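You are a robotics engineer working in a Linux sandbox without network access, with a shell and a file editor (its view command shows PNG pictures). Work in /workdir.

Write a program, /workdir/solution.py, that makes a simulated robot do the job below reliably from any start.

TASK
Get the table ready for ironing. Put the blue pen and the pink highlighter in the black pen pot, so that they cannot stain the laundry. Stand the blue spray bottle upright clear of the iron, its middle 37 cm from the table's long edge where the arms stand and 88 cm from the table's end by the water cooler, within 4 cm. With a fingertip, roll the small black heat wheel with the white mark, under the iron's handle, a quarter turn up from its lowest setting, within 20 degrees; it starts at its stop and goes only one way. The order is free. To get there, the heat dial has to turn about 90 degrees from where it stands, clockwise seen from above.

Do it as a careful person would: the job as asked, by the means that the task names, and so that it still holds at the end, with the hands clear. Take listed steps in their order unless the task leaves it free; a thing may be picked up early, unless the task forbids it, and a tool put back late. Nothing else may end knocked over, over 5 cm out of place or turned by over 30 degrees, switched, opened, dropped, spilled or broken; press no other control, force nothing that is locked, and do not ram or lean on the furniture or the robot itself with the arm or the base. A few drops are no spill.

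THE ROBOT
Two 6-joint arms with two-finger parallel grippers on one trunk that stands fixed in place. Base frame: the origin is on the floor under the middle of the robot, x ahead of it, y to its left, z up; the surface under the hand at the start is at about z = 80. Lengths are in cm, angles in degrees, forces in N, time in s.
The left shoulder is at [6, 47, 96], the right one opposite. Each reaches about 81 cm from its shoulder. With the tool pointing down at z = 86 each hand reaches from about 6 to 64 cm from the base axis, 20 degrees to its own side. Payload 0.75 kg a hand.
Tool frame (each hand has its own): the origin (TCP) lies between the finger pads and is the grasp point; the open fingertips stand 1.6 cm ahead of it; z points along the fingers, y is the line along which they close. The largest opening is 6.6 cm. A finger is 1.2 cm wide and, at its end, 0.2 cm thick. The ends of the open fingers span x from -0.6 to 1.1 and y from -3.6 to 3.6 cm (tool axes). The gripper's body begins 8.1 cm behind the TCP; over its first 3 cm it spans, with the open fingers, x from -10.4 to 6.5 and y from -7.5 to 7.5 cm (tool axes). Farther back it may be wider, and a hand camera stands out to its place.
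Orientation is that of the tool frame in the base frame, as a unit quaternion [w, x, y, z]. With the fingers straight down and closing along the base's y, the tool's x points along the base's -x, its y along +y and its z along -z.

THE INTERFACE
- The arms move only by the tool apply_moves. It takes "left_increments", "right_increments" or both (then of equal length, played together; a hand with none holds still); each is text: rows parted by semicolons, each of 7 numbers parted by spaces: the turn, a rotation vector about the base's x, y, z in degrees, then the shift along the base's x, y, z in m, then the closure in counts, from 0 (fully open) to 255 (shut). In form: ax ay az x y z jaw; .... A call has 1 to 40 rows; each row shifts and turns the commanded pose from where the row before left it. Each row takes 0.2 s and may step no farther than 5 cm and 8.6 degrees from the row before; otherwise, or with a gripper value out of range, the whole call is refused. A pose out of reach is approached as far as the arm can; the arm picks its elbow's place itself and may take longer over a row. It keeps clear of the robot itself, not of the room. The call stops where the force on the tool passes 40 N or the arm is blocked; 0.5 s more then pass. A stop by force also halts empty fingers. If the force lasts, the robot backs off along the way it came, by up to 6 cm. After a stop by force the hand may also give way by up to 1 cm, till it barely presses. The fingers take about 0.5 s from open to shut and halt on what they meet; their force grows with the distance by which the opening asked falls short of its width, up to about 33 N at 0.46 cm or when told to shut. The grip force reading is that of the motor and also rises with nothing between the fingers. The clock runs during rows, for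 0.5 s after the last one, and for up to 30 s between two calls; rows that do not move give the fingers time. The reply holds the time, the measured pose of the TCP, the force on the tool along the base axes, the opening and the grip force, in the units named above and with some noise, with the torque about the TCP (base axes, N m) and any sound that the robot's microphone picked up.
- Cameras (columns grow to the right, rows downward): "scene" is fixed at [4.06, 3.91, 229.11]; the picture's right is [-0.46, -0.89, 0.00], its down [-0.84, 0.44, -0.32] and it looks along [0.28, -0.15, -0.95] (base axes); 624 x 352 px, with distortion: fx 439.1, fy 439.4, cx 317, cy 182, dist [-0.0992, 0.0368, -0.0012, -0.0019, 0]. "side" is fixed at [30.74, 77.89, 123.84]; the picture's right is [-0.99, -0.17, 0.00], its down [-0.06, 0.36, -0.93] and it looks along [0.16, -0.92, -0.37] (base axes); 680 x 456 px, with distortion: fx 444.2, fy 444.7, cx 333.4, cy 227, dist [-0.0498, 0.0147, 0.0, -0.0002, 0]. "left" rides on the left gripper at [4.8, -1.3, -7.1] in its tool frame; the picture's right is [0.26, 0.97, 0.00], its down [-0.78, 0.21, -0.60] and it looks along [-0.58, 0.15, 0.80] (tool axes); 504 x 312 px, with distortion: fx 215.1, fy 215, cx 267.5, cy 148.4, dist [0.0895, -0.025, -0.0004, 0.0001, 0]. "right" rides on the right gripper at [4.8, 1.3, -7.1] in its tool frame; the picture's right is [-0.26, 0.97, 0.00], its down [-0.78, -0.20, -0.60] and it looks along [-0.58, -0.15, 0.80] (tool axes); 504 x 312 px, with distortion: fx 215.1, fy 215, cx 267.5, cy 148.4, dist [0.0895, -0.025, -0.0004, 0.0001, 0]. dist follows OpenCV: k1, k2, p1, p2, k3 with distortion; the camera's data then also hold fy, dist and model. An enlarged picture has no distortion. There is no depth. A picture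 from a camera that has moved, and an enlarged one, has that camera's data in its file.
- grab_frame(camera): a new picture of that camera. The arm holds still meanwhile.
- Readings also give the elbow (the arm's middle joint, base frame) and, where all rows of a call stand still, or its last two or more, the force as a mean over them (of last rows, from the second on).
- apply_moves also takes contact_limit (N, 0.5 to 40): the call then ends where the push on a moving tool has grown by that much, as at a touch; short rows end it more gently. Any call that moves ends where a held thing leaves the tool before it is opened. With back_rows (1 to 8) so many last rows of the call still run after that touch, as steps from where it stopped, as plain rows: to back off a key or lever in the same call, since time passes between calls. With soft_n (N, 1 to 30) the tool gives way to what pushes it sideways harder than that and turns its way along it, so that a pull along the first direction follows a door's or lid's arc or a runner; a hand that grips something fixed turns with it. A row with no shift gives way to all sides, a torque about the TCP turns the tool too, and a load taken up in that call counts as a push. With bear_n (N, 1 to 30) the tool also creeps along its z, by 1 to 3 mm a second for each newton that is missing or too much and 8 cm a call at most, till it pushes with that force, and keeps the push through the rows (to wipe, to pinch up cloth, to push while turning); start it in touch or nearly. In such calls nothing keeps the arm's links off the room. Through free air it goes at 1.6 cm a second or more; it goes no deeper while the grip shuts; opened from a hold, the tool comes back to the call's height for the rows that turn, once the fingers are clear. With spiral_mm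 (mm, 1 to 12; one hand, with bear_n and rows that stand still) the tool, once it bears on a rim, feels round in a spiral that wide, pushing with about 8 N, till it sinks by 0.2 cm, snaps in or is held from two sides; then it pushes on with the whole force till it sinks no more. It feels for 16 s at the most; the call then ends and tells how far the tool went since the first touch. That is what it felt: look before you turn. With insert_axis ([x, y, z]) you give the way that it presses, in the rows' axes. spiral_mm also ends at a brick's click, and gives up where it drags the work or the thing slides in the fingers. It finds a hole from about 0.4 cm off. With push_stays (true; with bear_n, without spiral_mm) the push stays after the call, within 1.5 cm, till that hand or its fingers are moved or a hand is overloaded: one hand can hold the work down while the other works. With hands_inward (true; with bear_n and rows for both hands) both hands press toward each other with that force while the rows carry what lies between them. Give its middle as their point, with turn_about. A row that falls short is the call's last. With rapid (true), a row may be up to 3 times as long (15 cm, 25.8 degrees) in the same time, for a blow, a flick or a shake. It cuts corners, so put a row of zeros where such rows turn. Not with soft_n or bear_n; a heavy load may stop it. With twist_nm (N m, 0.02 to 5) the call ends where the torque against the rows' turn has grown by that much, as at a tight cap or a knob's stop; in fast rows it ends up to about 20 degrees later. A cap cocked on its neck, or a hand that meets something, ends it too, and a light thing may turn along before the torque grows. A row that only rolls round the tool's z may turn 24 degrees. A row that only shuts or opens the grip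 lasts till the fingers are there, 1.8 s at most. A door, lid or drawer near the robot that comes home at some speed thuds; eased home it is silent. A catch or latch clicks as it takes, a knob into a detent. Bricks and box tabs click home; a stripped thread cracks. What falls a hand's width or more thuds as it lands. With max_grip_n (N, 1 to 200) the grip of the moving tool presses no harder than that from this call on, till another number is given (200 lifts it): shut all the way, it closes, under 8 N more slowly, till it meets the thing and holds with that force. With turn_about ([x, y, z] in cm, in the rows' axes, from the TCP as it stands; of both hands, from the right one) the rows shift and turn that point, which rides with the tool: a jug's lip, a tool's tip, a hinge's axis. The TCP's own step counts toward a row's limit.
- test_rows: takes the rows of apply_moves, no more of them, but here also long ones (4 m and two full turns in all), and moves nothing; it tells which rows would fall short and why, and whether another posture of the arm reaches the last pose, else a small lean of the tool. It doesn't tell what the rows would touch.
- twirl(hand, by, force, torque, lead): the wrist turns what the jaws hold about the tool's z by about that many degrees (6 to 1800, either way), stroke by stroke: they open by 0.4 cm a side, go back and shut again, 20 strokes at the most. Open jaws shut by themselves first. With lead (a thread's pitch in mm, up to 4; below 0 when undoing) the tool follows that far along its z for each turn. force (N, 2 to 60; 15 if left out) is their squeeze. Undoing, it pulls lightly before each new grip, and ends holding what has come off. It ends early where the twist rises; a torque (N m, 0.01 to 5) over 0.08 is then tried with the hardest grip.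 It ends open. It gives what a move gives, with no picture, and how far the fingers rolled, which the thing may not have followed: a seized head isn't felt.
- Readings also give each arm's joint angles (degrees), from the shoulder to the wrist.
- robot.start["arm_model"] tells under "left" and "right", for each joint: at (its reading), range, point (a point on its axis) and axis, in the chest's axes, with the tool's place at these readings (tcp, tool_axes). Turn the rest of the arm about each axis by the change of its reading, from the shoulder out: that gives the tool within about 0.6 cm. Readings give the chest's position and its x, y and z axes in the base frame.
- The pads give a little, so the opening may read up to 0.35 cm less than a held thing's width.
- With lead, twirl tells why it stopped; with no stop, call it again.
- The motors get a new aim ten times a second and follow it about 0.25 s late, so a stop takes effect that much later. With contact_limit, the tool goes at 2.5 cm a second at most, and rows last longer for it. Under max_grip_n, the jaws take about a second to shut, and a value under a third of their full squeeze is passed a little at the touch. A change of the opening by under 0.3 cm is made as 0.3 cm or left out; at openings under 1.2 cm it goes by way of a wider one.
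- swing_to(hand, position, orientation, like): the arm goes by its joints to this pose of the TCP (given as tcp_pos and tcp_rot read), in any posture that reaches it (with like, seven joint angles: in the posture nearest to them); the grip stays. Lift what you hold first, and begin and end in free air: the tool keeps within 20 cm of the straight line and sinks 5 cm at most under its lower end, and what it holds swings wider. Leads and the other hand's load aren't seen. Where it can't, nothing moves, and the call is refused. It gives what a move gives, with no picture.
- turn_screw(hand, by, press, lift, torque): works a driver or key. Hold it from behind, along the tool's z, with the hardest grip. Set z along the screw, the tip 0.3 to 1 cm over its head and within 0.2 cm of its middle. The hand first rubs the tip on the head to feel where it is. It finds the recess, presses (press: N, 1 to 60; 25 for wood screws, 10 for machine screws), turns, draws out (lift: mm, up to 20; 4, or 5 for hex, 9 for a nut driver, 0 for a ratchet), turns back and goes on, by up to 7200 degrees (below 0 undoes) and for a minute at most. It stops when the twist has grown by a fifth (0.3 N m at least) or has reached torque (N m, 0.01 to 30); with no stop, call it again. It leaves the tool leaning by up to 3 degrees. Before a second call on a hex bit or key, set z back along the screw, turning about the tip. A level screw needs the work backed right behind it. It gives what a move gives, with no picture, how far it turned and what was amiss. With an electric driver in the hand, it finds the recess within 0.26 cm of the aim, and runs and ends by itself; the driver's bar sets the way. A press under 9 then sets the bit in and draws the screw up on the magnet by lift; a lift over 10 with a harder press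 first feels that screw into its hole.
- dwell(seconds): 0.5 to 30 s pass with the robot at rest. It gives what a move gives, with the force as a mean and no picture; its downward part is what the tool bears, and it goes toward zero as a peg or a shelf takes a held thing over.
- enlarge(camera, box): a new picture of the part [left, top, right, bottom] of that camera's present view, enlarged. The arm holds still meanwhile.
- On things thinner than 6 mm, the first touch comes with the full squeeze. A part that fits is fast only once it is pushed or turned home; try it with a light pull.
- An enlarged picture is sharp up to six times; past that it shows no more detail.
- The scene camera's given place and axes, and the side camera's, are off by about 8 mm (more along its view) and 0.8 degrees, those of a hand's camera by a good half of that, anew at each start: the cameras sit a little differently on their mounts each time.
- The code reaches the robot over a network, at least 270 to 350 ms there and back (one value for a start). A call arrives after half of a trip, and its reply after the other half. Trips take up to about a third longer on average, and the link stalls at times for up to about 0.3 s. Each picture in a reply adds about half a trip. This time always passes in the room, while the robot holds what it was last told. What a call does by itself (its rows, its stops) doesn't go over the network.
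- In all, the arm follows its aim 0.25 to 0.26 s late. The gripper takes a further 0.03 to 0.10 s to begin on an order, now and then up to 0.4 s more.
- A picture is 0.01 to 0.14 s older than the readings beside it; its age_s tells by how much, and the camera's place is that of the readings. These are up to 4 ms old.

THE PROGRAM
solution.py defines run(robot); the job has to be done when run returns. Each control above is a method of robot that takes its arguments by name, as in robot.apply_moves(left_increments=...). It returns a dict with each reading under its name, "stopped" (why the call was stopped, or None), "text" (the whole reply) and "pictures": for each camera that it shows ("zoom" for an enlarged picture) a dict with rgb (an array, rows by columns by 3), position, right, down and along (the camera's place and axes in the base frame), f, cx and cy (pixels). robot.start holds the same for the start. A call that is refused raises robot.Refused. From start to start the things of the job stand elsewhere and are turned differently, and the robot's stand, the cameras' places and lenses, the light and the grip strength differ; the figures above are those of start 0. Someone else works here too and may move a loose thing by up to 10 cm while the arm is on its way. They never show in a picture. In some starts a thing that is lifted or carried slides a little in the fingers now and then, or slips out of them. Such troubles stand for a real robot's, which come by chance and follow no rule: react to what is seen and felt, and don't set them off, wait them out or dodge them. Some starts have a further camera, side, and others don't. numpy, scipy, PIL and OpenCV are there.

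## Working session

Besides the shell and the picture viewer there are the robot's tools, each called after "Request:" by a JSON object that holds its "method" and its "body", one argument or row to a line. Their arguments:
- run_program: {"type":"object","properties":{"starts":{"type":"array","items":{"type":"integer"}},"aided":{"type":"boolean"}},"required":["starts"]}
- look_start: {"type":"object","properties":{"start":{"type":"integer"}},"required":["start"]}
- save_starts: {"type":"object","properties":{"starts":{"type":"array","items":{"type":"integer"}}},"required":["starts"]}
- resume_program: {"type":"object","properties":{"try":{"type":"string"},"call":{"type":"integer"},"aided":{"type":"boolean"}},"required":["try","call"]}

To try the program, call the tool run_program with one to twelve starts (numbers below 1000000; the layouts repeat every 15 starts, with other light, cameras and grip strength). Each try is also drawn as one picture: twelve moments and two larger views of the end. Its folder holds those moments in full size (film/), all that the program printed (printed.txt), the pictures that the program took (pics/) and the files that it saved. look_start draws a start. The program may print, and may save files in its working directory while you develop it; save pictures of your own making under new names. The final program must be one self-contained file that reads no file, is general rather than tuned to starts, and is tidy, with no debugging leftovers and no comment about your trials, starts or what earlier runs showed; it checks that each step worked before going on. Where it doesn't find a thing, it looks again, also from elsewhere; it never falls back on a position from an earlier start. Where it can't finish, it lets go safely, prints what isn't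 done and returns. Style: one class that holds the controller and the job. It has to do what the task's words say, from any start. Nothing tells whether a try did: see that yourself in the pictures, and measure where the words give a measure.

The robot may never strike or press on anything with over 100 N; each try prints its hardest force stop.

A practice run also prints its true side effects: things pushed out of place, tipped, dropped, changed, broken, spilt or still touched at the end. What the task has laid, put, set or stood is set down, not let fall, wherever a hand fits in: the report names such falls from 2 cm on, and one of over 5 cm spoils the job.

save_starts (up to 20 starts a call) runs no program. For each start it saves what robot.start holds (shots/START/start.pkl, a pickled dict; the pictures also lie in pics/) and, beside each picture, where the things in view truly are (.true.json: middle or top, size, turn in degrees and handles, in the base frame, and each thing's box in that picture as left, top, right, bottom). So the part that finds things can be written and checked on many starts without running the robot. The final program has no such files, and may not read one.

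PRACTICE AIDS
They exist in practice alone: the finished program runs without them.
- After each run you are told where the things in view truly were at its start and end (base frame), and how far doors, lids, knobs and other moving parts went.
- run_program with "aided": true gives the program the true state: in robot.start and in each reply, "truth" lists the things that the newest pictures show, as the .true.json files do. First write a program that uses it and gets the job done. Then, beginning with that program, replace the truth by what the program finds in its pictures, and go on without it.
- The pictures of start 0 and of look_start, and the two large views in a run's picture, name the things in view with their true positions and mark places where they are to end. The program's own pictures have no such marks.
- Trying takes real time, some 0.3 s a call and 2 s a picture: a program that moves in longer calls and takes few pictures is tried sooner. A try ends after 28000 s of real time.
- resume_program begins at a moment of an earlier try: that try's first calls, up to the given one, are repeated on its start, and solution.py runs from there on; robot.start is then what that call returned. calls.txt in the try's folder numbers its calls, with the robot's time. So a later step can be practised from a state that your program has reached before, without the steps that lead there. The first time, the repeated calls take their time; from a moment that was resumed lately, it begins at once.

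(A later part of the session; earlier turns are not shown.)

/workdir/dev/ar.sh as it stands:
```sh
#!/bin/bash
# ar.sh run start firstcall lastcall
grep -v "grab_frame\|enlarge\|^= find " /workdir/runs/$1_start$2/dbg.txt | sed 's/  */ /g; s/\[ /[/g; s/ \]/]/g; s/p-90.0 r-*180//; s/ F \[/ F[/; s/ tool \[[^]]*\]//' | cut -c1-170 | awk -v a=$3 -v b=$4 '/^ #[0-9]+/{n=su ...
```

Request:
{"method": "run_program", "body": {
  "starts": [111,7011,105,108,117,119,121,125,127,113,114,118],
  "aided": true
}}

```text
start 111: the program ran to its end; ended at 405 s after 205 calls; force stops 0; side effects: none; picture: runs/032_start111/film.png
truly, at the start (base frame, cm): heat dial middle [74.0, -21.0, 86.3], turned to 0.0 degrees (shut 0.0, open 210.0); pen middle [42.1, 24.8, 80.5], turned -168.0 degrees; pen pot middle [42.8, 14.1, 84.9], turned 65.0 degrees; highlighter middle [41.6, -9.4, 80.8], turned 13.0 degrees; blue spray bottle middle [56.0, -5.0, 86.9], turned -90.0 degrees; packing table top [89.0, 17.0, 80.0], turned -90.0 degrees; strip of tape middle [41.5, -79.8, 80.0], turned -90.0 degrees; strip of tape middle [47.5, -79.8, 80.0], turned -90.0 degrees; trigger middle [56.0, -1.5, 94.3], turned to -0.0 degrees (shut 0.0, open 20.0); spray head middle [56.0, -3.9, 89.5], turned -90.0 degrees; strip of tape middle [53.5, -79.8, 80.0], turned -90.0 degrees
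truly, at the end (base frame, cm): heat dial middle [74.0, -21.0, 86.3], turned to 88.3 degrees (shut 0.0, open 210.0); pen middle [42.0, 12.9, 86.5], turned -64.0 degrees; pen pot middle [42.8, 13.9, 84.9], turned 64.0 degrees; highlighter middle [43.3, 14.7, 86.1], turned -114.0 degrees; blue spray bottle middle [65.9, 26.9, 86.9], turned -38.0 degrees; packing table top [89.0, 17.0, 80.0], turned -90.0 degrees; strip of tape middle [41.5, -79.8, 80.0], turned -90.0 degrees; strip of tape middle [47.5, -79.8, 80.0], turned -90.0 degrees
truly, parts that move: heat dial turns from 0 (shut) to 210 (open) degrees: 0 at the start, 0 to 88.3 on the way, 88.3 at the end; trigger turns from 0 (shut) to 20 (open) degrees: -0 at the start, -0 to -0 on the way, -0 at the end
The table is ready for ironing.

start 7011: the program ran to its end; ended at 531 s after 285 calls; force stops 0; side effects: none; picture: runs/032_start7011/film.png
truly, at the start (base frame, cm): heat dial middle [74.0, -21.0, 86.3], turned to 0.0 degrees (shut 0.0, open 210.0); pen middle [42.1, 24.8, 80.5], turned -168.0 degrees; pen pot middle [42.8, 14.1, 84.9], turned 65.0 degrees; highlighter middle [41.6, -9.4, 80.8], turned 13.0 degrees; blue spray bottle middle [56.0, -5.0, 86.9], turned -90.0 degrees; packing table top [89.0, 17.0, 80.0], turned -90.0 degrees; strip of tape middle [41.5, -79.8, 80.0], turned -90.0 degrees; strip of tape middle [47.5, -79.8, 80.0], turned -90.0 degrees; trigger middle [56.0, -1.5, 94.3], turned to -0.0 degrees (shut 0.0, open 20.0); spray head middle [56.0, -3.9, 89.5], turned -90.0 degrees; strip of tape middle [53.5, -79.8, 80.0], turned -90.0 degrees
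truly, at the end (base frame, cm): heat dial middle [74.0, -21.0, 86.3], turned to 94.0 degrees (shut 0.0, open 210.0); pen middle [43.1, 13.6, 86.2], turned 122.0 degrees; pen pot middle [42.9, 14.0, 84.9], turned 64.0 degrees; highlighter middle [44.0, 15.3, 86.4], turned -120.0 degrees; blue spray bottle middle [65.7, 27.2, 86.9], turned -35.0 degrees; packing table top [89.0, 17.0, 80.0], turned -90.0 degrees; strip of tape middle [41.5, -79.8, 80.0], turned -90.0 degrees; strip of tape middle [47.5, -79.8, 80.0], turned -90.0 degrees
truly, parts that move: heat dial turns from 0 (shut) to 210 (open) degrees: 0 at the start, 0 to 94 on the way, 94 at the end; trigger turns from 0 (shut) to 20 (open) degrees: -0 at the start, -0 to -0 on the way, -0 at the end
Setback: the bottle slipped out of the fingers
Setback: the bottle slipped out of the fingers
The table is ready for ironing.

start 105: the program ran to its end; ended at 496 s after 233 calls; force stops 0; side effects: none; picture: runs/032_start105/film.png
truly, at the start (base frame, cm): heat dial middle [69.0, -21.0, 86.3], turned to 0.0 degrees (shut 0.0, open 210.0); pen middle [40.1, 27.9, 80.5], turned -149.0 degrees; pen pot middle [44.5, 16.5, 84.9], turned 171.0 degrees; highlighter middle [44.7, -4.3, 80.8], turned 91.0 degrees; blue spray bottle middle [51.0, -5.0, 86.9], turned -90.0 degrees; packing table top [84.0, 17.0, 80.0], turned -90.0 degrees; trigger middle [51.0, -1.5, 94.3], turned to -0.0 degrees (shut 0.0, open 20.0); spray head middle [51.0, -3.9, 89.5], turned -90.0 degrees; strip of tape middle [36.5, -79.8, 80.0], turned -90.0 degrees; strip of tape middle [42.5, -79.8, 80.0], turned -90.0 degrees; strip of tape middle [48.5, -79.8, 80.0], turned -90.0 degrees
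truly, at the end (base frame, cm): heat dial middle [69.0, -21.0, 86.3], turned to 83.1 degrees (shut 0.0, open 210.0); pen middle [45.2, 17.7, 86.4], turned 168.0 degrees; pen pot middle [44.5, 16.5, 84.9], turned 171.0 degrees; highlighter middle [45.9, 15.9, 86.3], turned 176.0 degrees; blue spray bottle middle [60.5, 25.9, 86.9], turned -47.0 degrees; packing table top [84.0, 17.0, 80.0], turned -90.0 degrees; strip of tape middle [36.5, -79.8, 80.0], turned -90.0 degrees; strip of tape middle [42.5, -79.8, 80.0], turned -90.0 degrees; strip of tape middle [48.5, -79.8, 80.0], turned -90.0 degrees
truly, parts that move: heat dial turns from 0 (shut) to 210 (open) degrees: 0 at the start, 0 to 83.1 on the way, 83.1 at the end; trigger turns from 0 (shut) to 20 (open) degrees: -0 at the start, -0 to -0 on the way, -0 at the end
The table is ready for ironing.

start 108: the program ran to its end; ended at 503 s after 254 calls; force stops 0; side effects: none; picture: runs/032_start108/film.png
truly, at the start (base frame, cm): heat dial middle [69.0, -21.0, 86.3], turned to 0.0 degrees (shut 0.0, open 210.0); pen middle [48.5, 29.4, 80.5], turned 98.0 degrees; pen pot middle [45.2, 15.0, 84.9], turned -173.0 degrees; highlighter middle [42.8, -30.4, 80.8], turned 5.0 degrees; blue spray bottle middle [51.0, -5.0, 86.9], turned -90.0 degrees; packing table top [84.0, 17.0, 80.0], turned -90.0 degrees; strip of tape middle [36.5, -79.8, 80.0], turned -90.0 degrees; strip of tape middle [42.5, -79.8, 80.0], turned -90.0 degrees; trigger middle [51.0, -1.5, 94.3], turned to -0.0 degrees (shut 0.0, open 20.0); spray head middle [51.0, -3.9, 89.5], turned -90.0 degrees; strip of tape middle [48.5, -79.8, 80.0], turned -90.0 degrees
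truly, at the end (base frame, cm): heat dial middle [69.0, -21.0, 86.3], turned to 90.3 degrees (shut 0.0, open 210.0); pen middle [45.7, 16.4, 86.5], turned 4.0 degrees; pen pot middle [45.2, 15.0, 84.9], turned -173.0 degrees; highlighter middle [46.7, 14.9, 86.3], turned 19.0 degrees; blue spray bottle middle [60.5, 26.5, 86.9], turned -40.0 degrees; packing table top [84.0, 17.0, 80.0], turned -90.0 degrees; strip of tape middle [36.5, -79.8, 80.0], turned -90.0 degrees; strip of tape middle [42.5, -79.8, 80.0], turned -90.0 degrees; strip of tape middle [48.5, -79.8, 80.0], turned -90.0 degrees
truly, parts that move: heat dial turns from 0 (shut) to 210 (open) degrees: 0 at the start, 0 to 90.3 on the way, 90.3 at the end; trigger turns from 0 (shut) to 20 (open) degrees: -0 at the start, -0 to -0 on the way, -0 at the end
The table is ready for ironing.

start 117: the program ran to its end; ended at 567 s after 292 calls; force stops 0; side effects: none; picture: runs/032_start117/film.png
truly, at the start (base frame, cm): heat dial middle [69.0, -16.0, 86.3], turned to 0.0 degrees (shut 0.0, open 210.0); pen middle [43.8, 39.8, 80.5], turned -98.0 degrees; pen pot middle [43.7, 17.8, 84.9], turned -73.0 degrees; highlighter middle [35.6, -17.6, 80.8], turned 159.0 degrees; blue spray bottle middle [51.0, 0.0, 86.9], turned -90.0 degrees; packing table top [84.0, 22.0, 80.0], turned -90.0 degrees; strip of tape middle [36.5, -74.8, 80.0], turned -90.0 degrees; strip of tape middle [42.5, -74.8, 80.0], turned -90.0 degrees; trigger middle [51.0, 3.5, 94.3], turned to -0.0 degrees (shut 0.0, open 20.0); strip of tape middle [48.5, -74.8, 80.0], turned -90.0 degrees; spray head middle [51.0, 1.1, 89.5], turned -90.0 degrees; creased handkerchief middle [65.8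, -56.3, 80.1], its own corners [[51.8, -43.6, 80.1], [52.8, -68.4, 80.2], [78.2, -68.1, 80.1], [77.3, -43.2, 80.1]], 100% lying open
truly, at the end (base frame, cm): heat dial middle [69.0, -16.0, 86.3], turned to 84.1 degrees (shut 0.0, open 210.0); pen middle [44.3, 18.7, 86.4], turned 172.0 degrees; pen pot middle [43.7, 17.8, 84.9], turned -73.0 degrees; highlighter middle [45.5, 17.1, 86.4], turned 175.0 degrees; blue spray bottle middle [60.4, 31.9, 86.9], turned -50.0 degrees; packing table top [84.0, 22.0, 80.0], turned -90.0 degrees; strip of tape middle [36.5, -74.8, 80.0], turned -90.0 degrees; strip of tape middle [42.5, -74.8, 80.0], turned -90.0 degrees; strip of tape middle [48.5, -74.8, 80.0], turned -90.0 degrees
truly, parts that move: heat dial turns from 0 (shut) to 210 (open) degrees: 0 at the start, 0 to 84.1 on the way, 84.1 at the end; trigger turns from 0 (shut) to 20 (open) degrees: -0 at the start, -0 to -0 on the way, -0 at the end
Setback: something has been moved
The table is ready for ironing.

start 119: the program ran to its end; ended at 492 s after 242 calls; force stops 0; side effects: none; picture: runs/032_start119/film.png
truly, at the start (base frame, cm): heat dial middle [69.0, -21.0, 86.3], turned to 0.0 degrees (shut 0.0, open 210.0); pen middle [49.6, 26.9, 80.5], turned 89.0 degrees; pen pot middle [46.2, 12.7, 84.9], turned 161.0 degrees; highlighter middle [34.7, -25.6, 80.8], turned -42.0 degrees; blue spray bottle middle [51.0, -5.0, 86.9], turned -90.0 degrees; packing table top [84.0, 17.0, 80.0], turned -90.0 degrees; trigger middle [51.0, -1.5, 94.3], turned to -0.0 degrees (shut 0.0, open 20.0); strip of tape middle [36.5, -79.8, 80.0], turned -90.0 degrees; spray head middle [51.0, -3.9, 89.5], turned -90.0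 degrees; strip of tape middle [42.5, -79.8, 80.0], turned -90.0 degrees; strip of tape middle [48.5, -79.8, 80.0], turned -90.0 degrees; creased handkerchief middle [65.8, -61.3, 80.1], its own corners [[51.8, -48.6, 80.1], [52.7, -73.4, 80.2], [78.2, -73.1, 80.1], [77.3, -48.2, 80.1]], 100% lying open
truly, at the end (base frame, cm): heat dial middle [69.0, -21.0, 86.3], turned to 85.3 degrees (shut 0.0, open 210.0); pen middle [47.3, 13.8, 86.4], turned -15.0 degrees; pen pot middle [46.2, 12.7, 84.9], turned 161.0 degrees; highlighter middle [47.5, 12.2, 86.3], turned -6.0 degrees; blue spray bottle middle [60.3, 26.8, 86.9], turned -52.0 degrees; packing table top [84.0, 17.0, 80.0], turned -90.0 degrees; strip of tape middle [36.5, -79.8, 80.0], turned -90.0 degrees; strip of tape middle [42.5, -79.8, 80.0], turned -90.0 degrees; strip of tape middle [48.5, -79.8, 80.0], turned -90.0 degrees
truly, parts that move: heat dial turns from 0 (shut) to 210 (open) degrees: 0 at the start, 0 to 85.3 on the way, 85.3 at the end; trigger turns from 0 (shut) to 20 (open) degrees: -0 at the start, -0 to -0 on the way, -0 at the end
The table is ready for ironing.

start 121: the program ran to its end; ended at 584 s after 309 calls; force stops 0; side effects: none; picture: runs/032_start121/film.png
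truly, at the start (base frame, cm): heat dial middle [69.0, -31.0, 86.3], turned to 0.0 degrees (shut 0.0, open 210.0); pen middle [38.6, 15.6, 80.5], turned -73.0 degrees; pen pot middle [46.0, -3.5, 84.9], turned 37.0 degrees; highlighter middle [33.5, -22.8, 80.8], turned 52.0 degrees; blue spray bottle middle [51.0, -15.0, 86.9], turned -90.0 degrees; packing table top [84.0, 7.0, 80.0], turned -90.0 degrees; strip of tape middle [36.5, -89.8, 80.0], turned -90.0 degrees; strip of tape middle [42.5, -89.8, 80.0], turned -90.0 degrees; spray head middle [51.0, -13.9, 89.5], turned -90.0 degrees; strip of tape middle [48.5, -89.8, 80.0], turned -90.0 degrees
truly, at the end (base frame, cm): heat dial middle [69.0, -31.0, 86.3], turned to 81.9 degrees (shut 0.0, open 210.0); pen middle [46.5, -3.7, 86.2], turned 165.0 degrees; pen pot middle [46.0, -3.5, 84.9], turned 37.0 degrees; highlighter middle [46.9, -2.0, 86.4], turned -105.0 degrees; blue spray bottle middle [60.6, 17.4, 86.9], turned -22.0 degrees; packing table top [84.0, 7.0, 80.0], turned -90.0 degrees; strip of tape middle [36.5, -89.8, 80.0], turned -90.0 degrees
truly, parts that move: heat dial turns from 0 (shut) to 210 (open) degrees: 0 at the start, 0 to 81.9 on the way, 81.9 at the end; trigger turns from 0 (shut) to 20 (open) degrees: -0 at the start, -0 to -0 on the way, -0 at the end
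The table is ready for ironing.

start 125: the program ran to its end; ended at 504 s after 261 calls; force stops 0; side effects: none; picture: runs/032_start125/film.png
truly, at the start (base frame, cm): heat dial middle [74.0, -26.0, 86.3], turned to 0.0 degrees (shut 0.0, open 210.0); pen middle [37.7, 16.8, 80.5], turned 22.0 degrees; pen pot middle [48.1, 4.1, 84.9], turned -78.0 degrees; highlighter middle [40.7, -25.3, 80.8], turned 51.0 degrees; blue spray bottle middle [56.0, -10.0, 86.9], turned -90.0 degrees; packing table top [89.0, 12.0, 80.0], turned -90.0 degrees; spray head middle [56.0, -8.9, 89.5], turned -90.0 degrees; strip of tape middle [41.5, -84.8, 80.0], turned -90.0 degrees; strip of tape middle [47.5, -84.8, 80.0], turned -90.0 degrees
truly, at the end (base frame, cm): heat dial middle [74.0, -26.0, 86.3], turned to 82.8 degrees (shut 0.0, open 210.0); pen middle [48.4, 3.6, 86.2], turned 142.0 degrees; pen pot middle [48.1, 4.1, 84.9], turned -77.0 degrees; highlighter middle [49.2, 5.0, 86.4], turned 54.0 degrees; blue spray bottle middle [65.3, 22.3, 86.9], turned -23.0 degrees; packing table top [89.0, 12.0, 80.0], turned -90.0 degrees; strip of tape middle [41.5, -84.8, 80.0], turned -90.0 degrees; strip of tape middle [47.5, -84.8, 80.0], turned -90.0 degrees
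truly, parts that move: heat dial turns from 0 (shut) to 210 (open) degrees: 0 at the start, 0 to 82.9 on the way, 82.8 at the end; trigger turns from 0 (shut) to 20 (open) degrees: -0 at the start, -0 to -0 on the way, -0 at the end
The table is ready for ironing.

start 127: the program ran to its end; ended at 499 s after 244 calls; force stops 0; side effects: none; picture: runs/032_start127/film.png
truly, at the start (base frame, cm): heat dial middle [69.0, -31.0, 86.3], turned to 0.0 degrees (shut 0.0, open 210.0); pen middle [37.8, 14.4, 80.5], turned -5.0 degrees; pen pot middle [44.2, -3.4, 84.9], turned -83.0 degrees; highlighter middle [53.3, -31.8, 80.8], turned 97.0 degrees; blue spray bottle middle [51.0, -15.0, 86.9], turned -90.0 degrees; packing table top [84.0, 7.0, 80.0], turned -90.0 degrees; spray head middle [51.0, -13.9, 89.5], turned -90.0 degrees; trigger middle [51.0, -11.5, 94.3], turned to -0.0 degrees (shut 0.0, open 20.0)
truly, at the end (base frame, cm): heat dial middle [69.0, -31.0, 86.3], turned to 84.6 degrees (shut 0.0, open 210.0); pen middle [44.9, -3.9, 86.3], turned -164.0 degrees; pen pot middle [44.2, -3.4, 84.9], turned -83.0 degrees; highlighter middle [45.4, -2.3, 86.4], turned 26.0 degrees; blue spray bottle middle [61.0, 17.2, 86.9], turned -23.0 degrees; packing table top [84.0, 7.0, 80.0], turned -90.0 degrees; strip of tape middle [36.5, -89.8, 80.0], turned -90.0 degrees; strip of tape middle [42.5, -89.8, 80.0], turned -90.0 degrees
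truly, parts that move: heat dial turns from 0 (shut) to 210 (open) degrees: 0 at the start, 0 to 84.9 on the way, 84.6 at the end; trigger turns from 0 (shut) to 20 (open) degrees: -0 at the start, -0 to -0 on the way, -0 at the end
The table is ready for ironing.

start 113: the program ran to its end; ended at 459 s after 243 calls; force stops 0; side effects: none; picture: runs/032_start113/film.png
truly, at the start (base frame, cm): heat dial middle [69.0, -21.0, 86.3], turned to 0.0 degrees (shut 0.0, open 210.0); pen middle [49.9, 32.4, 80.5], turned -43.0 degrees; pen pot middle [40.9, 12.8, 84.9], turned -137.0 degrees; highlighter middle [42.5, -32.4, 80.8], turned -176.0 degrees; blue spray bottle middle [51.0, -5.0, 86.9], turned -90.0 degrees; packing table top [84.0, 17.0, 80.0], turned -90.0 degrees; strip of tape middle [36.5, -79.8, 80.0], turned -90.0 degrees; trigger middle [51.0, -1.5, 94.3], turned to -0.0 degrees (shut 0.0, open 20.0); strip of tape middle [42.5, -79.8, 80.0], turned -90.0 degrees; spray head middle [51.0, -3.9, 89.5], turned -90.0 degrees; strip of tape middle [48.5, -79.8, 80.0], turned -90.0 degrees
truly, at the end (base frame, cm): heat dial middle [69.0, -21.0, 86.3], turned to 93.0 degrees (shut 0.0, open 210.0); pen middle [40.8, 10.8, 86.3], turned 102.0 degrees; pen pot middle [41.2, 11.5, 84.9], turned -146.0 degrees; highlighter middle [41.5, 12.9, 86.3], turned 109.0 degrees; blue spray bottle middle [60.5, 27.3, 86.9], turned -40.0 degrees; packing table top [84.0, 17.0, 80.0], turned -90.0 degrees; strip of tape middle [36.5, -79.8, 80.0], turned -90.0 degrees; strip of tape middle [42.5, -79.8, 80.0], turned -90.0 degrees; strip of tape middle [48.5, -79.8, 80.0], turned -90.0 degrees
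truly, parts that move: heat dial turns from 0 (shut) to 210 (open) degrees: 0 at the start, 0 to 93 on the way, 93 at the end; trigger turns from 0 (shut) to 20 (open) degrees: -0 at the start, -0 to -0 on the way, -0 at the end
The table is ready for ironing.

start 114: the program ran to its end; ended at 404 s after 202 calls; force stops 0; side effects: none; picture: runs/032_start114/film.png
truly, at the start (base frame, cm): heat dial middle [74.0, -21.0, 86.3], turned to 0.0 degrees (shut 0.0, open 210.0); pen middle [47.2, 36.9, 80.5], turned 42.0 degrees; pen pot middle [46.6, 2.4, 84.9], turned 5.0 degrees; highlighter middle [41.7, -26.9, 80.8], turned -30.0 degrees; blue spray bottle middle [56.0, -5.0, 86.9], turned -90.0 degrees; packing table top [89.0, 17.0, 80.0], turned -90.0 degrees; trigger middle [56.0, -1.5, 94.3], turned to -0.0 degrees (shut 0.0, open 20.0); spray head middle [56.0, -3.9, 89.5], turned -90.0 degrees; strip of tape middle [41.5, -79.8, 80.0], turned -90.0 degrees; strip of tape middle [47.5, -79.8, 80.0], turned -90.0 degrees; strip of tape middle [53.5, -79.8, 80.0], turned -90.0 degrees
truly, at the end (base frame, cm): heat dial middle [74.0, -21.0, 86.3], turned to 85.5 degrees (shut 0.0, open 210.0); pen middle [46.4, 1.7, 86.3], turned -70.0 degrees; pen pot middle [46.6, 2.4, 84.9], turned 5.0 degrees; highlighter middle [47.9, 3.3, 86.4], turned 38.0 degrees; blue spray bottle middle [65.5, 26.9, 86.9], turned -39.0 degrees; packing table top [89.0, 17.0, 80.0], turned -90.0 degrees; strip of tape middle [41.5, -79.8, 80.0], turned -90.0 degrees; strip of tape middle [47.5, -79.8, 80.0], turned -90.0 degrees
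truly, parts that move: heat dial turns from 0 (shut) to 210 (open) degrees: 0 at the start, 0 to 85.5 on the way, 85.5 at the end; trigger turns from 0 (shut) to 20 (open) degrees: -0 at the start, -0 to -0 on the way, -0 at the end
The table is ready for ironing.

start 118: the program ran to its end; ended at 494 s after 264 calls; force stops 0; side effects: none; picture: runs/032_start118/film.png
truly, at the start (base frame, cm): heat dial middle [74.0, -21.0, 86.3], turned to 0.0 degrees (shut 0.0, open 210.0); pen middle [49.8, 29.6, 80.5], turned 44.0 degrees; pen pot middle [45.0, 10.2, 84.9], turned -14.0 degrees; highlighter middle [46.6, -14.7, 80.8], turned -153.0 degrees; blue spray bottle middle [56.0, -5.0, 86.9], turned -90.0 degrees; packing table top [89.0, 17.0, 80.0], turned -90.0 degrees; trigger middle [56.0, -1.5, 94.3], turned to -0.0 degrees (shut 0.0, open 20.0); spray head middle [56.0, -3.9, 89.5], turned -90.0 degrees; strip of tape middle [41.5, -79.8, 80.0], turned -90.0 degrees; strip of tape middle [47.5, -79.8, 80.0], turned -90.0 degrees; strip of tape middle [53.5, -79.8, 80.0], turned -90.0 degrees
truly, at the end (base frame, cm): heat dial middle [74.0, -21.0, 86.3], turned to 84.2 degrees (shut 0.0, open 210.0); pen middle [44.9, 9.1, 86.2], turned 129.0 degrees; pen pot middle [45.1, 10.0, 84.9], turned -16.0 degrees; highlighter middle [45.7, 10.0, 86.5], turned 53.0 degrees; blue spray bottle middle [65.0, 26.5, 86.9], turned -39.0 degrees; packing table top [89.0, 17.0, 80.0], turned -90.0 degrees; strip of tape middle [41.5, -79.8, 80.0], turned -90.0 degrees; strip of tape middle [47.5, -79.8, 80.0], turned -90.0 degrees
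truly, parts that move: heat dial turns from 0 (shut) to 210 (open) degrees: 0 at the start, 0 to 84.3 on the way, 84.2 at the end; trigger turns from 0 (shut) to 20 (open) degrees: -0 at the start, -0 to -0 on the way, -0 at the end
Setback: the highlighter slipped out of the fingers
The table is ready for ironing.
```

```bash
cd /workdir; python dev/an.py 032 | cut -c1-200 | head -120
```

```text
105 | off bot1.1 hig0.7 pen0.7 | wheel 46>62 13>19 | #68 bottle 0.4 (lower left <60.21); HO:hig
108 | off bot0.8 hig1.1 pen0.9 | wheel 46>51 27>39 | HO:hig
111 | off bot0.9 hig0.2 pen0.3 | wheel 46>48 36>40 | #59 bottle 0.5 (confirm left bottle)
113 | off pen0.5 bot0.6 hig0.5 | wheel 46>55 19>24 8>12 | #143 pot 0.8 (lower right <42.27); #144 pot 0.4 (lower right <42.27)
114 | off bot0.6 hig0.5 pen0.7 | wheel 46>48 35>36 | 
117 | off bot0.4 hig0.3 pen0.6 | wheel 46>36 46>40 12>8 | HO:hig; #120 highlighter 2.5 tilt133 (confirm left highlight); #121 highlighter 5.5 tilt163 (confirm left highlight); #122 Setback: something 
118 | off bot0.7 hig3.7 pen0.5 | wheel 46>44 42>30 12>10 | #65 bottle 0.4 (confirm left bottle); #99 Setback: the highlighter slipped out of the fingers
119 | off bot0.8 hig0.8 pen0.6 | wheel 46>54 25>29 | HO:hig
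121 | off bot0.3 hig0.5 pen0.6 | wheel 46>22 46>20 46>35 11>5 8>0 | HO:bot
125 | off bot0.7 hig0.4 pen0.7 | wheel 46>38 46>40 10>4 | HO:bot; #65 bottle 0.3 (confirm right bottle)
127 | off bot1.1 hig1.1 pen0.8 | wheel 46>55 23>30 | HO:bot
7011 | off bot5.1 hig0.5 pen0.7 | wheel 46>30 46>40 17>22 | #65 bottle 0.5 (confirm left bottle); #67 Setback: the bottle slipped out of the fingers; #87 bottle 0.4 (confirm left bottle); #89 Setback:
```

```bash
cd /workdir; dev/ar.sh 032 7011 60 112 | grep -v "^> confirm\|^= disturbed\|^> travel" | cut -c1-150
```

```text
 #61 t130 l rows3 <55.14 -0.35 98.25 h-76 p15.1 r-0> F[-17 13 1] w 6.59 0 q [33 42 68 93 39 -104] 
 #64 t135 l rows3 <56.31 -4.53 96.81 h-75 p15.4 r0> F[-10 8 3] w 6.59 0 q [36 51 54 87 36 -96] 
 #65 t138 l rows7 <56.27 -4.63 96.72 h-75 p15.4 r0> F[-12 9 2] w 1.81 33 q [36 51 54 87 36 -96] 
 * moved bottle [56. -5. 86.9 -90. 0. 0.] -> [56.5 -5.2 87. -79. 2. 0.]
 #66 t140 l rows5 <56.45 -4.53 97.28 h-75 p18.2 r-2> F[-2 2 -10] w 1.81 33 q [36 51 52 79 36 -86] 
 ~ in hand bottle [56.2 -4.8 87.5] off [0.16 -0.56 0.03] yaw -79.0 tilt 2.0 exp 3
 #67 t142 l rows4 <56.66 -4.76 101.68 h-75 p15.5 r1> F[-3 2 0] w 0.0 26 q [36 49 48 77 37 -84] STOP nd): the held thing left the tool; the commanded p
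 ~ in hand bottle [57.1 -6.1 86.9] off [0.38 -1.28 -4.96] yaw -73.0 tilt 0.0 exp 0
!! Setback: the bottle slipped out of the fingers
> recover 
 #68 t144 l rows7 <56.66 -4.76 101.66 h-75 p15.6 r1> F[4 -3 0] w 1.51 0 q [36 49 48 77 37 -84] 
 #69 t146 l rows8 <56.95 -4.56 109.37 h-74 p15.6 r1> F[-25 17 -5] w 1.51 0 q [36 49 35 61 42 -63] 
> observe 
 #70 t152 l rows24 <28.68 62.82 112.58 h34 p89.5 r-0> F[10 7 7] w 1.51 0 q [-36 -15 93 3 100 -2] 
> put_away bottle 
= plan bottle -> [left, <0.30 0.00 17.10 h-164 p15.0 r-0>, False] 1.6s
> take left bottle <0.30 0.00 17.10 h-164 p15.0 r-0> 
 #78 t167 l rows35 <62.31 22.53 111.02 h-22 p14.7 r6> F[-12 5 4] w 6.59 0 q [24 14 91 -83 1 79] 
 #79 swing_to {'hand': 'left', 'position': [54.19731945476333, 5.998935115270314, 109.04464254506969], 'orientation': [0.5835148167505927, 0.343941574
 #80 t172 l rows4 <52.69 1.91 99.59 h-59 p14.9 r-0> F[-14 11 2] w 6.59 0 q [38 30 88 -58 -26 52] 
 #83 t176 l rows3 <54.71 -1.67 98.16 h-59 p14.6 r0> F[-14 13 3] w 6.59 0 q [39 38 77 -61 -23 56] 
 #86 t180 l rows3 <57.35 -5.48 97.18 h-59 p14.5 r-0> F[-14 15 4] w 6.59 0 q [41 48 60 -77 -19 75] 
 #87 t183 l rows7 <57.38 -5.68 97.21 h-59 p14.4 r0> F[-6 5 5] w 1.84 31 q [41 48 60 -78 -19 75] 
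 * moved bottle [57.1 -6.1 86.9 -73. 0. 0.] -> [57.5 -6.1 87. -63. 1. 0.]
 #88 t185 l rows5 <57.60 -5.69 97.88 h-58 p16.9 r-1> F[-2 0 -8] w 1.81 31 q [41 48 57 -96 -18 94] 
 ~ in hand bottle [57.4 -5.9 87.6] off [0.18 -0.49 0.03] yaw -62.0 tilt 2.0 exp 3
 #89 t187 l rows4 <57.62 -5.93 102.21 h-59 p14.0 r0> F[4 -3 0] w 0.0 23 q [41 46 54 -101 -20 100] STOP nd): the held thing left the tool; the commande
 ~ in hand bottle [58.1 -6.5 86.9] off [0.45 -0.5 -4.99] yaw -57.0 tilt 0.0 exp 0
!! Setback: the bottle slipped out of the fingers
> recover 
> observe 
 #90 t196 l rows35 <28.65 63.10 113.44 h35 p89.0 r0> F[11 6 9] w 0.0 23 q [-35 -15 91 2 101 -1] 
> put_away highlighter 
= plan highlighter -> [right, <4.62 -0.00 1.62 h180 p70.0 r180>, False] 0.1s
> take right highlighter <4.62 -0.00 1.62 h180 p70.0 r180> 
 #98 t211 r rows40 <39.34 -13.34 92.05 h7 p71.6 r-175> F[2 2 6] w 6.59 0 q [49 17 96 -12 54 -120] 
 #99 t213 r rows2 <37.21 -10.68 90.82 h12 p71.2 r179> F[-2 -3 4] w 6.59 0 q [53 19 96 -12 52 -127] 
= handfit highlighter 0.58 [0.17 -0.14]
 #103 t218 r rows4 <36.86 -9.80 84.76 h15 p70.2 r-179> F[3 2 6] w 6.59 0 q [54 25 100 -16 42 -122] 
= handfit highlighter 0.42 [0.29 -0.07]
 #107 t222 r rows1 <36.86 -9.83 84.45 h15 p70.1 r-179> F[1 4 6] w 4.7 0 q [54 25 100 -16 41 -122] 
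 #108 t223 r rows1 <37.06 -10.11 84.45 h13 p69.9 r-180> F[-1 -1 2] w 4.7 0 q [54 25 100 -17 42 -121] 
> lower right <37.06 -10.07 81.62 h13 p70.0 r180> 
 #109 t227 r rows15 <37.10 -10.06 81.62 h14 p69.5 r-179> F[-3 -2 12] w 4.75 2 q [54 28 102 -19 37 -118] 
 #110 t228 r rows1 <37.09 -10.08 81.62 h13 p69.5 r-180> F[-2 -1 6] w 4.7 1 q [54 28 102 -19 37 -118] 
 #111 t231 r rows7 <37.23 -10.35 81.61 h13 p69.9 r179> F[-1 -4 6] w 1.46 33 q [53 28 102 -19 38 -118] 
 #112 t233 r rows9 <36.98 -10.80 87.62 h7 p71.4 r174> F[-1 -1 -10] w 1.46 34 q [54 22 98 -15 49 -124] 
 ~ in hand highlighter [41.4 -10.1 86.8] off [0.03 -0.26 0.06] yaw 13.0 tilt 2.0 exp 2
```

```bash
cd /workdir; cat parts/50_watch.py
```

```text
    def find_in_pot(self, name, pictures):
        """The length of a pen that shows in the pot, and its place as it leans from the floor to the rim."""
        pot, radius = self.places["pot"][:3, 3], THICKNESS[name] / 2
        inner = POT_RADIUS - 0.3 - radius
        kind, _, (solid,) = SHAPES[name][0]
        axis = np.linspace([solid[:, 0].min(), 0, radius], [solid[:, 0].max(), 0, radius], 40)
        places, doubts = [], []
        for heading, skew, side in itertools.product(range(0, 360, 8), range(-40, 41, 10), (0, 180)):
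            foot = (POT_FLOOR + radius / 2) * UP - inner * level(heading + skew)
            slope = unit(POT_HEIGHT * UP + inner * level(heading - skew) - foot)
            rotation = aim(heading, -90 - np.degrees(np.arcsin(slope[2]))) @ turn(side * UP)
            places.append(pose(rotation, pot + foot + HALF_LENGTH[name] * slope - radius * rotation[:, 2]))
            doubts.append(abs(skew) / 100)
        points = np.array([apply(place, axis) for place in places])
        kinds, seen = self.kinds_at(name, pictures, points)
        shown = kinds[kind] * seen
        sight = unit(pictures[-1]["pose"][:3, 3] - pot)
        lengths = np.linalg.norm(np.cross(points[:, -1] - points[:, 0], sight), axis=1)
        best = np.argmax((shown - 0.25 * seen).mean(axis=1) * lengths - doubts)
        return shown[best].mean() * lengths[best], places[best]

    # ---------------------------------------------------- keeping track of things

    def set_place(self, name, place):
        """Note where a thing is; all that lies under its parts counts as taken."""
        self.places[name], self.obstacles[name] = place, []
        if in_pot(place):
            self.put_in_pot.add(name)
        for solid in solids_of(name):
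            corners = apply(place, solid)
            corners = np.vstack([corners, corners * [1, 1, 0]])
            faces = np.unique(ConvexHull(corners).equations.round(3), axis=0)
            self.obstacles[name].append((corners.min(axis=0) - ROOMY, corners.max(axis=0) + ROOMY, faces))

    def forget(self, name):
        self.places.pop(name, None)
        self.potted.discard(name)

    def glance(self, point):
        """The scene camera's pictures of the whole table and of what lies round a point."""
        plain = self.look("scene")
        return [plain, self.zoom("scene", self.project(plain, point), 3)]

    def crosses_pot(self, name, place):
        """Whether a pen that lay at this place would pass through the pot."""
        if name not in PENS or "pot" not in self.places:
            return False
        along, across, _ = apply(np.linalg.inv(place), self.places["pot"][:3, 3])
        return np.hypot(max(abs(along) - HALF_LENGTH[name], 0), across) < POT_RADIUS - 0.5

    def spot(self, name, pictures):
        """Look for a thing on the table, and for a pen also in the pot.

        A pen in the pot and one that lies behind it can look alike, so it counts where it was last put.
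        """
        self.forget(name)
        score, place = self.find(name, pictures)
        lies = score > SURE and not self.crosses_pot(name, place)
        credible = name in self.put_in_pot or (name in PENS and pictures[-1]["camera"] in HANDS and not lies)
        if credible and "pot" in self.places:
            length, leaning = self.find_in_pot(name, pictures)
            if length > (HALF_LENGTH[name] * score if lies else 1.0):
                self.potted.add(name)
                place = leaning
        if lies or name in self.potted:
            self.set_place(name, place)

    def disturbed(self, point, target):
        """Whether the scene camera, past a working arm, shows a thing moved or the target's place empty."""
        pictures = self.glance(point)
        for name in set(self.places) - self.potted:
            place = self.places[name]
            centre, heading = place[:3, 3], heading_of(place[:3, 0])
            here, _ = self.fit_shape(name, pictures, centre, [heading - 4, heading, heading + 4], 1.3, 0.15)
            score, found = self.find(name, pictures, (centre - 18, centre + 18))
            if (score > max(SHADOW if name == "pot" else SURE, here + 0.12)
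                    and 1.5 < np.linalg.norm(found[:3, 3] - centre) < 13 and not self.crosses_pot(name, found)):
                self.set_place(name, found)
                return True
            _, shown = self.sample(pictures, apply(place, skin(solids_of(name)))[None])
            if name == target and shown.mean() > 0.75 and here < GLIMPSE:
                return True
        return False

    def observe(self):
        """Find all things with the arms out of the way; the hands look for those that are hidden."""
        wanted = [name for name in THINGS if name not in [held for held, _ in self.held.values()]]
        if "bottle" not in wanted:  # parking would tilt it
            return
        for hand in HANDS:
            self.park(hand)
        overview = self.overview()
        for name in wanted:
            self.spot(name, overview)
        for hand in HANDS:
            for posture in SEARCH:
                missing = [name for name in wanted if name not in self.places]
                if missing and hand not in self.held:
                    self.opening[hand] = FULL_OPENING
                    self.travel(hand, self.posture(hand, *posture))
                    view = [self.look(hand)]
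                    for name in missing:
                        self.spot(name, view)
            self.park(hand)

    def find_goal(self):
        """Measure the bottle's goal from the table's long edge and from its end."""
        self.edge = self.find_long_edge(self.overview())
        if self.edge is None:
            raise Setback("the table's long edge is not found")
        for posture in END_VIEWS:
            self.travel("left", self.posture("left", *posture))
            end = self.find_end(self.look("left"), self.edge)
            if end is not None:
                self.goal = apply(self.edge, [BOTTLE_FROM_EDGE, end - BOTTLE_FROM_END, 0])
                return
        raise Setback("the table's end is not found")
```

```bash
cd /workdir; cat parts/20_pics.py parts/30_cal.py parts/35_survey.py
```

```text
    # --------------------------------------------------------------- pictures

    def picture(self, camera, reply):
        """A reply's picture with its lens, its given pose and the arm's readings."""
        given = reply["pictures"].get("zoom") or reply["pictures"][camera]
        axes = np.stack([given["right"], given["down"], given["along"]], axis=1)
        picture = {
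            "camera": camera,
            "rgb": np.asarray(given["rgb"]),
            "lens": np.array([[given["f"], 0, given["cx"]], [0, given.get("fy", given["f"]), given["cy"]],
                              [0, 0, 1.0]]),
            "dist": np.asarray(given.get("dist", np.zeros(5)), float),
            "given": pose(Rotation.from_matrix(axes).as_matrix(), given["position"]),
        }
        if camera in HANDS:
            picture["angles"] = self.read_angles(camera)
        picture["pose"] = self.camera_pose(picture, self.camera_error, self.joint_error)
        if camera == "scene":
            picture["clear"] = ~self.arms_mask(picture)
        elif camera in self.finger_mask and self.opening[camera] == FULL_OPENING:
            picture["clear"] = ~self.finger_mask[camera]
        picture["gain"] = np.ones(3)
        if self.reference:
            picture["gain"] = self.gain(picture)
        return picture

    def arms_mask(self, picture):
        """The pixels of a scene picture that the arms and their loads may cover."""
        mask = np.zeros(picture["rgb"].shape[:2], np.uint8)
        joint = drum((4.5, -4), (4.5, 4))
        for hand in HANDS:
            tool, elbow = self.tool(hand), joint + self.readings[hand + "_elbow"]
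            solids = [apply(tool, solid) for solid in gripper(self.width(hand)) + self.load(hand)]
            solids += [np.vstack([elbow, joint + end]) for end in (self.shoulder(hand), apply(tool, -20 * UP))]
            for solid in solids:
                cv2.fillConvexPoly(mask, cv2.convexHull(self.project(picture, solid).astype(np.int32)), 1)
        return ndimage.binary_dilation(mask, iterations=int(picture["lens"][0, 0] / 250) + 1)

    def gain(self, picture):
        """The factors that give a picture the reference's colours, with the table's grey at 1."""
        points = self.grid(*WORK_AREA, 0.7)
        (own, seen), (wanted, known) = self.sample([picture], points), self.sample([self.reference], points)
        both = seen & known
        if both.sum() < 200:
            return np.full(3, 1 / np.percentile(picture["rgb"], 75))
        both &= own.sum(axis=2) >= np.percentile(own.sum(axis=2)[both], 60)
        return np.median(wanted[both] / (own[both] + 1), axis=0)

    def camera_pose(self, picture, camera_error, joint_error):
        camera = picture["camera"]
        mounted = picture["given"] @ pose(turn(camera_error[camera][:3]), camera_error[camera][3:])
        if camera in HANDS:
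            return self.correction(camera, picture["angles"], joint_error[camera]) @ mounted
        return mounted

    def look(self, camera):
        return self.picture(camera, self.robot.grab_frame(camera=camera))

    def zoom(self, camera, centre, times):
        """An enlarged picture round a pixel of the camera's plain picture."""
        size = np.array(self.robot.start["pictures"][camera]["rgb"].shape[1::-1])
        half = size / (2 * times)
        centre = np.clip(centre, half, size - half)
        box = [int(round(edge)) for edge in np.r_[centre - half, centre + half]]
        return self.picture(camera, self.robot.enlarge(camera=camera, box=box))

    @staticmethod
    def project(picture, points):
        """The pixels that show these points; far outside for points out of view."""
        local = apply(np.linalg.inv(picture["pose"]), points)
        flat = local[..., :2] / np.maximum(local[..., 2:], 1e-3)
        x, y = flat[..., 0], flat[..., 1]
        k1, k2, p1, p2, _ = picture["dist"]
        r2 = np.minimum(x * x + y * y, 2.5)
        gain = 1 + k1 * r2 + k2 * r2 * r2
        bent = np.stack([x * gain + 2 * p1 * x * y + p2 * (r2 + 2 * x * x),
                         y * gain + p1 * (r2 + 2 * y * y) + 2 * p2 * x * y], axis=-1)
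        return np.clip(bent * np.diag(picture["lens"])[:2] + picture["lens"][:2, 2], -1e4, 1e4)

    @staticmethod
    def rays(picture, pixels):
        """The directions, in the camera's axes, in which these pixels look."""
        flat = cv2.undistortPoints(np.asarray(pixels, float).reshape(-1, 1, 2), picture["lens"], picture["dist"])
        return np.c_[flat[:, 0], np.ones(len(flat))]

    @staticmethod
    def meet(camera_pose, rays, height=TABLE_Z):
        """Where rays of a camera meet a horizontal plane."""
        rays = rays @ camera_pose[:3, :3].T
        return camera_pose[:3, 3] + rays * (height - camera_pose[2, 3]) / rays[..., 2:]

    @staticmethod
    def grid(low, high, step, height=TABLE_Z):
        """Points on a horizontal plane: rows run along x and columns along y."""
        x, y = np.meshgrid(np.arange(low[0], high[0], step), np.arange(low[1], high[1], step), indexing="ij")
        return np.stack([x, y, np.full_like(x, height)], axis=-1)

    def sample(self, pictures, points):
        """The colours seen at a 2-D array of points, and where any picture shows them.

        Later pictures go before earlier ones.
        """
        colours = np.zeros(points.shape, np.float32)
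        seen = np.zeros(points.shape[:2], bool)
        for picture in pictures:
            pixels = self.project(picture, points).astype(np.float32)
            clear = picture.get("clear", np.ones(picture["rgb"].shape[:2], bool))
            shown = cv2.remap(clear.astype(np.float32), pixels, None, cv2.INTER_LINEAR) > 0.99
            colours[shown] = cv2.remap(picture["rgb"].astype(np.float32), pixels, None, cv2.INTER_LINEAR)[shown]
            colours[shown] *= picture["gain"]
            seen |= shown
        return colours, seen

    # ------------------------------------------------------------ calibration

    def texture(self, pictures, points):
        """The table top's faint pattern at grid points, and where it is seen."""
        colours, seen = self.sample(pictures, points)
        weight = seen.astype(np.float32)
        grey = np.log(colours.mean(axis=2) + 0.06) * weight
        fine, coarse = (cv2.GaussianBlur(grey, (0, 0), blur) / (cv2.GaussianBlur(weight, (0, 0), blur) + 1e-6)
                        for blur in (1.2, 4))
        return np.tanh((fine - coarse) / 0.012) * weight, seen

    def match(self, view, overview, search):
        """Patches of the table top that a hand camera and the scene camera both show.

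        Gives the rays of both cameras, and weights that count a patch on a straight
        edge only across it.
        """
        step, half = 0.25, 12
        reach = int(search / step)
        foot = view["pose"][:3, 3]
        points = self.grid(foot - 50, foot + 50, step)
        own, seen = self.texture([view], points)
        whole, known = self.texture(overview, points)
        seen &= np.linalg.norm(points - foot, axis=2) < 1.9 * (foot[2] - TABLE_Z)
        here, there, weights = [], [], []
        for i, j in itertools.product(range(half + reach, len(points) - half - reach, 10), repeat=2):
            patch = np.s_[i - half:i + half + 1, j - half:j + half + 1]
            if not (seen[patch].all() and known[patch].all()):
                continue
            window = whole[i - half - reach:i + half + reach + 1, j - half - reach:j + half + reach + 1]
            score = cv2.matchTemplate(window, own[patch], cv2.TM_CCOEFF_NORMED)
            a, b = np.unravel_index(score.argmax(), score.shape)
            if score[a, b] < 0.45 or not (0 < a < 2 * reach and 0 < b < 2 * reach):
                continue
            top = score[a - 1:a + 2, b - 1:b + 2]
            slope = np.array([top[2, 1] - top[0, 1], top[1, 2] - top[1, 0]]) / 2
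            cross = (top[2, 2] + top[0, 0] - top[0, 2] - top[2, 0]) / 4
            curve = -np.array([[top[:, 1] @ [1, -2, 1], cross], [cross, top[1] @ [1, -2, 1]]])
            values, vectors = np.linalg.eigh(curve)
            offset = np.array([a, b]) - reach + np.clip(np.linalg.solve(curve + 0.003 * np.eye(2), slope), -1, 1)
            here.append(points[i, j])
            there.append(points[i, j] + np.r_[offset * step, 0])
            weights.append(np.clip(values[:, None] / 0.06 - 0.1, 0, 1) * vectors.T)
        return (apply(np.linalg.inv(view["pose"]), np.reshape(here, (-1, 3))),
                apply(np.linalg.inv(overview[0]["pose"]), np.reshape(there, (-1, 3))),
                np.reshape(weights, (-1, 2, 2)))

    def tip_pixels(self, hand, camera_error, corners=TIP_CORNERS):
        """Where a hand's camera shows points that are given in its tool's frame."""
        mount = self.mounts[hand]
        error = pose(turn(camera_error[hand][:3]), camera_error[hand][3:])
        return self.project(dict(mount, pose=mount["pose"] @ error), corners)

    def find_fingertips(self, hand, views):
        """The pixels of the open fingers' corners; the fingers stay dark in all views."""
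        brightest = np.max([view["rgb"].max(axis=2) for view in views], axis=0)
        labels, _ = ndimage.label(ndimage.binary_opening(brightest < 90, iterations=2))
        fingers = (labels > 0) & (np.bincount(labels.ravel())[labels] > 2000)
        self.finger_mask[hand] = ndimage.binary_dilation(fingers, iterations=4)
        fine = cv2.resize(np.where(self.finger_mask[hand], brightest, 255), None, fx=4, fy=4)
        dark = (np.argwhere(fine < 90)[:, ::-1] + 0.5) / 4 - 0.5
        guesses = self.tip_pixels(hand, self.camera_error)
        beyond = self.tip_pixels(hand, self.camera_error, TIP_CORNERS * [2.5, 0.85, 1])
        nearest = np.linalg.norm(dark[:, None] - guesses, axis=2).argmin(axis=1)
        return np.array([max(dark[nearest == side], key=(beyond - guesses)[side].dot) for side in (0, 1)])

    def calibrate(self, overview, views):
        """Fit the joints' and cameras' errors so that all pictures agree on the table top."""
        tips = {hand: self.find_fingertips(hand, views[hand]) for hand in HANDS}
        hand_views = [dict(view, clear=~self.finger_mask[hand]) for hand in HANDS for view in views[hand]]
        spread = np.r_[np.tile([0.9, 0.7, 0.9, 2.5, 1.5, 2.5], 2), np.tile([0.4, 0.4, 0.4, 0.5, 0.5, 0.5], 2),
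                       0.6, 0.6, 0.6, 0.6, 0.6, 1.0]

        def unpack(values):
            parts = values.reshape(5, 6)
            return dict(zip(HANDS + ("scene",), parts[2:])), dict(zip(HANDS, parts[:2]))

        def misses(values):
            errors = unpack(values)
            scene, weighted = self.camera_pose(overview[0], *errors), []
            for view, (own, theirs, weights) in zip(hand_views, matches):
                apart = self.meet(self.camera_pose(view, *errors), own) - self.meet(scene, theirs)
                weighted.append(np.einsum("nij,nj->ni", weights, apart[:, :2]))
            return np.concatenate(weighted)

        def costs(values):
            tip_misses = [self.tip_pixels(hand, unpack(values)[0]) - tips[hand] for hand in HANDS]
            return np.r_[(trust * misses(values)).ravel(), np.ravel(tip_misses), values / spread]

        def adopt(values):
            self.camera_error, self.joint_error = unpack(values)
            for picture in [self.reference] + overview + hand_views:
                picture["pose"] = self.camera_pose(picture, self.camera_error, self.joint_error)

        values = np.zeros(30)
        for search, tolerances in MATCHING:
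            matches = [self.match(view, overview, search) for view in hand_views]
            for tolerance in np.repeat(tolerances, 3):
                trust = 1 / (1 + (misses(values) ** 2).sum(axis=1, keepdims=True) / tolerance**2) / (1.5 * tolerance)
                values = least_squares(costs, values, max_nfev=2).x
            adopt(values)
        if np.mean([len(weights) >= ENOUGH_PATCHES for _, _, weights in matches]) < 0.7:
            adopt(np.zeros(30))
            raise Setback("the cameras do not agree")

    def overview(self):
        """Enlarged scene pictures that together show the part of the table within reach."""
        plain = self.look("scene")
        size = np.array(plain["rgb"].shape[1::-1])
        pixels = self.project(plain, self.grid(*WORK_AREA, 2.0)).reshape(-1, 2)
        pixels = pixels[np.all((pixels > 0) & (pixels < size), axis=1)]
        tile = 0.93 * size / 3
        corner = pixels.min(axis=0)
        cells, counts = np.unique((pixels - corner) // tile, axis=0, return_counts=True)
        return [plain] + [self.zoom("scene", corner + (cell + 0.5) * tile, 3) for cell in cells[counts > 25]]

    def set_reference(self, picture):
        """Take the commonest light colour before the robot as the table's grey."""
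        colours, seen = self.sample([picture], self.grid((28, -40), (50, 40), 1.0))
        self.reference = dict(picture, gain=picture["gain"] / np.median(colours[seen], axis=0))

    def survey(self):
        """Look at the table with all cameras and calibrate them."""
        for hand in HANDS:
            self.park(hand)
        self.set_reference(self.look("scene"))
        overview = self.overview()
        views = {hand: [] for hand in HANDS}
        for hand in HANDS:
            for posture in SURVEY:
                self.travel(hand, self.posture(hand, *posture))
                views[hand].append(self.look(hand))
            self.park(hand)
        self.calibrate(overview, views)
```

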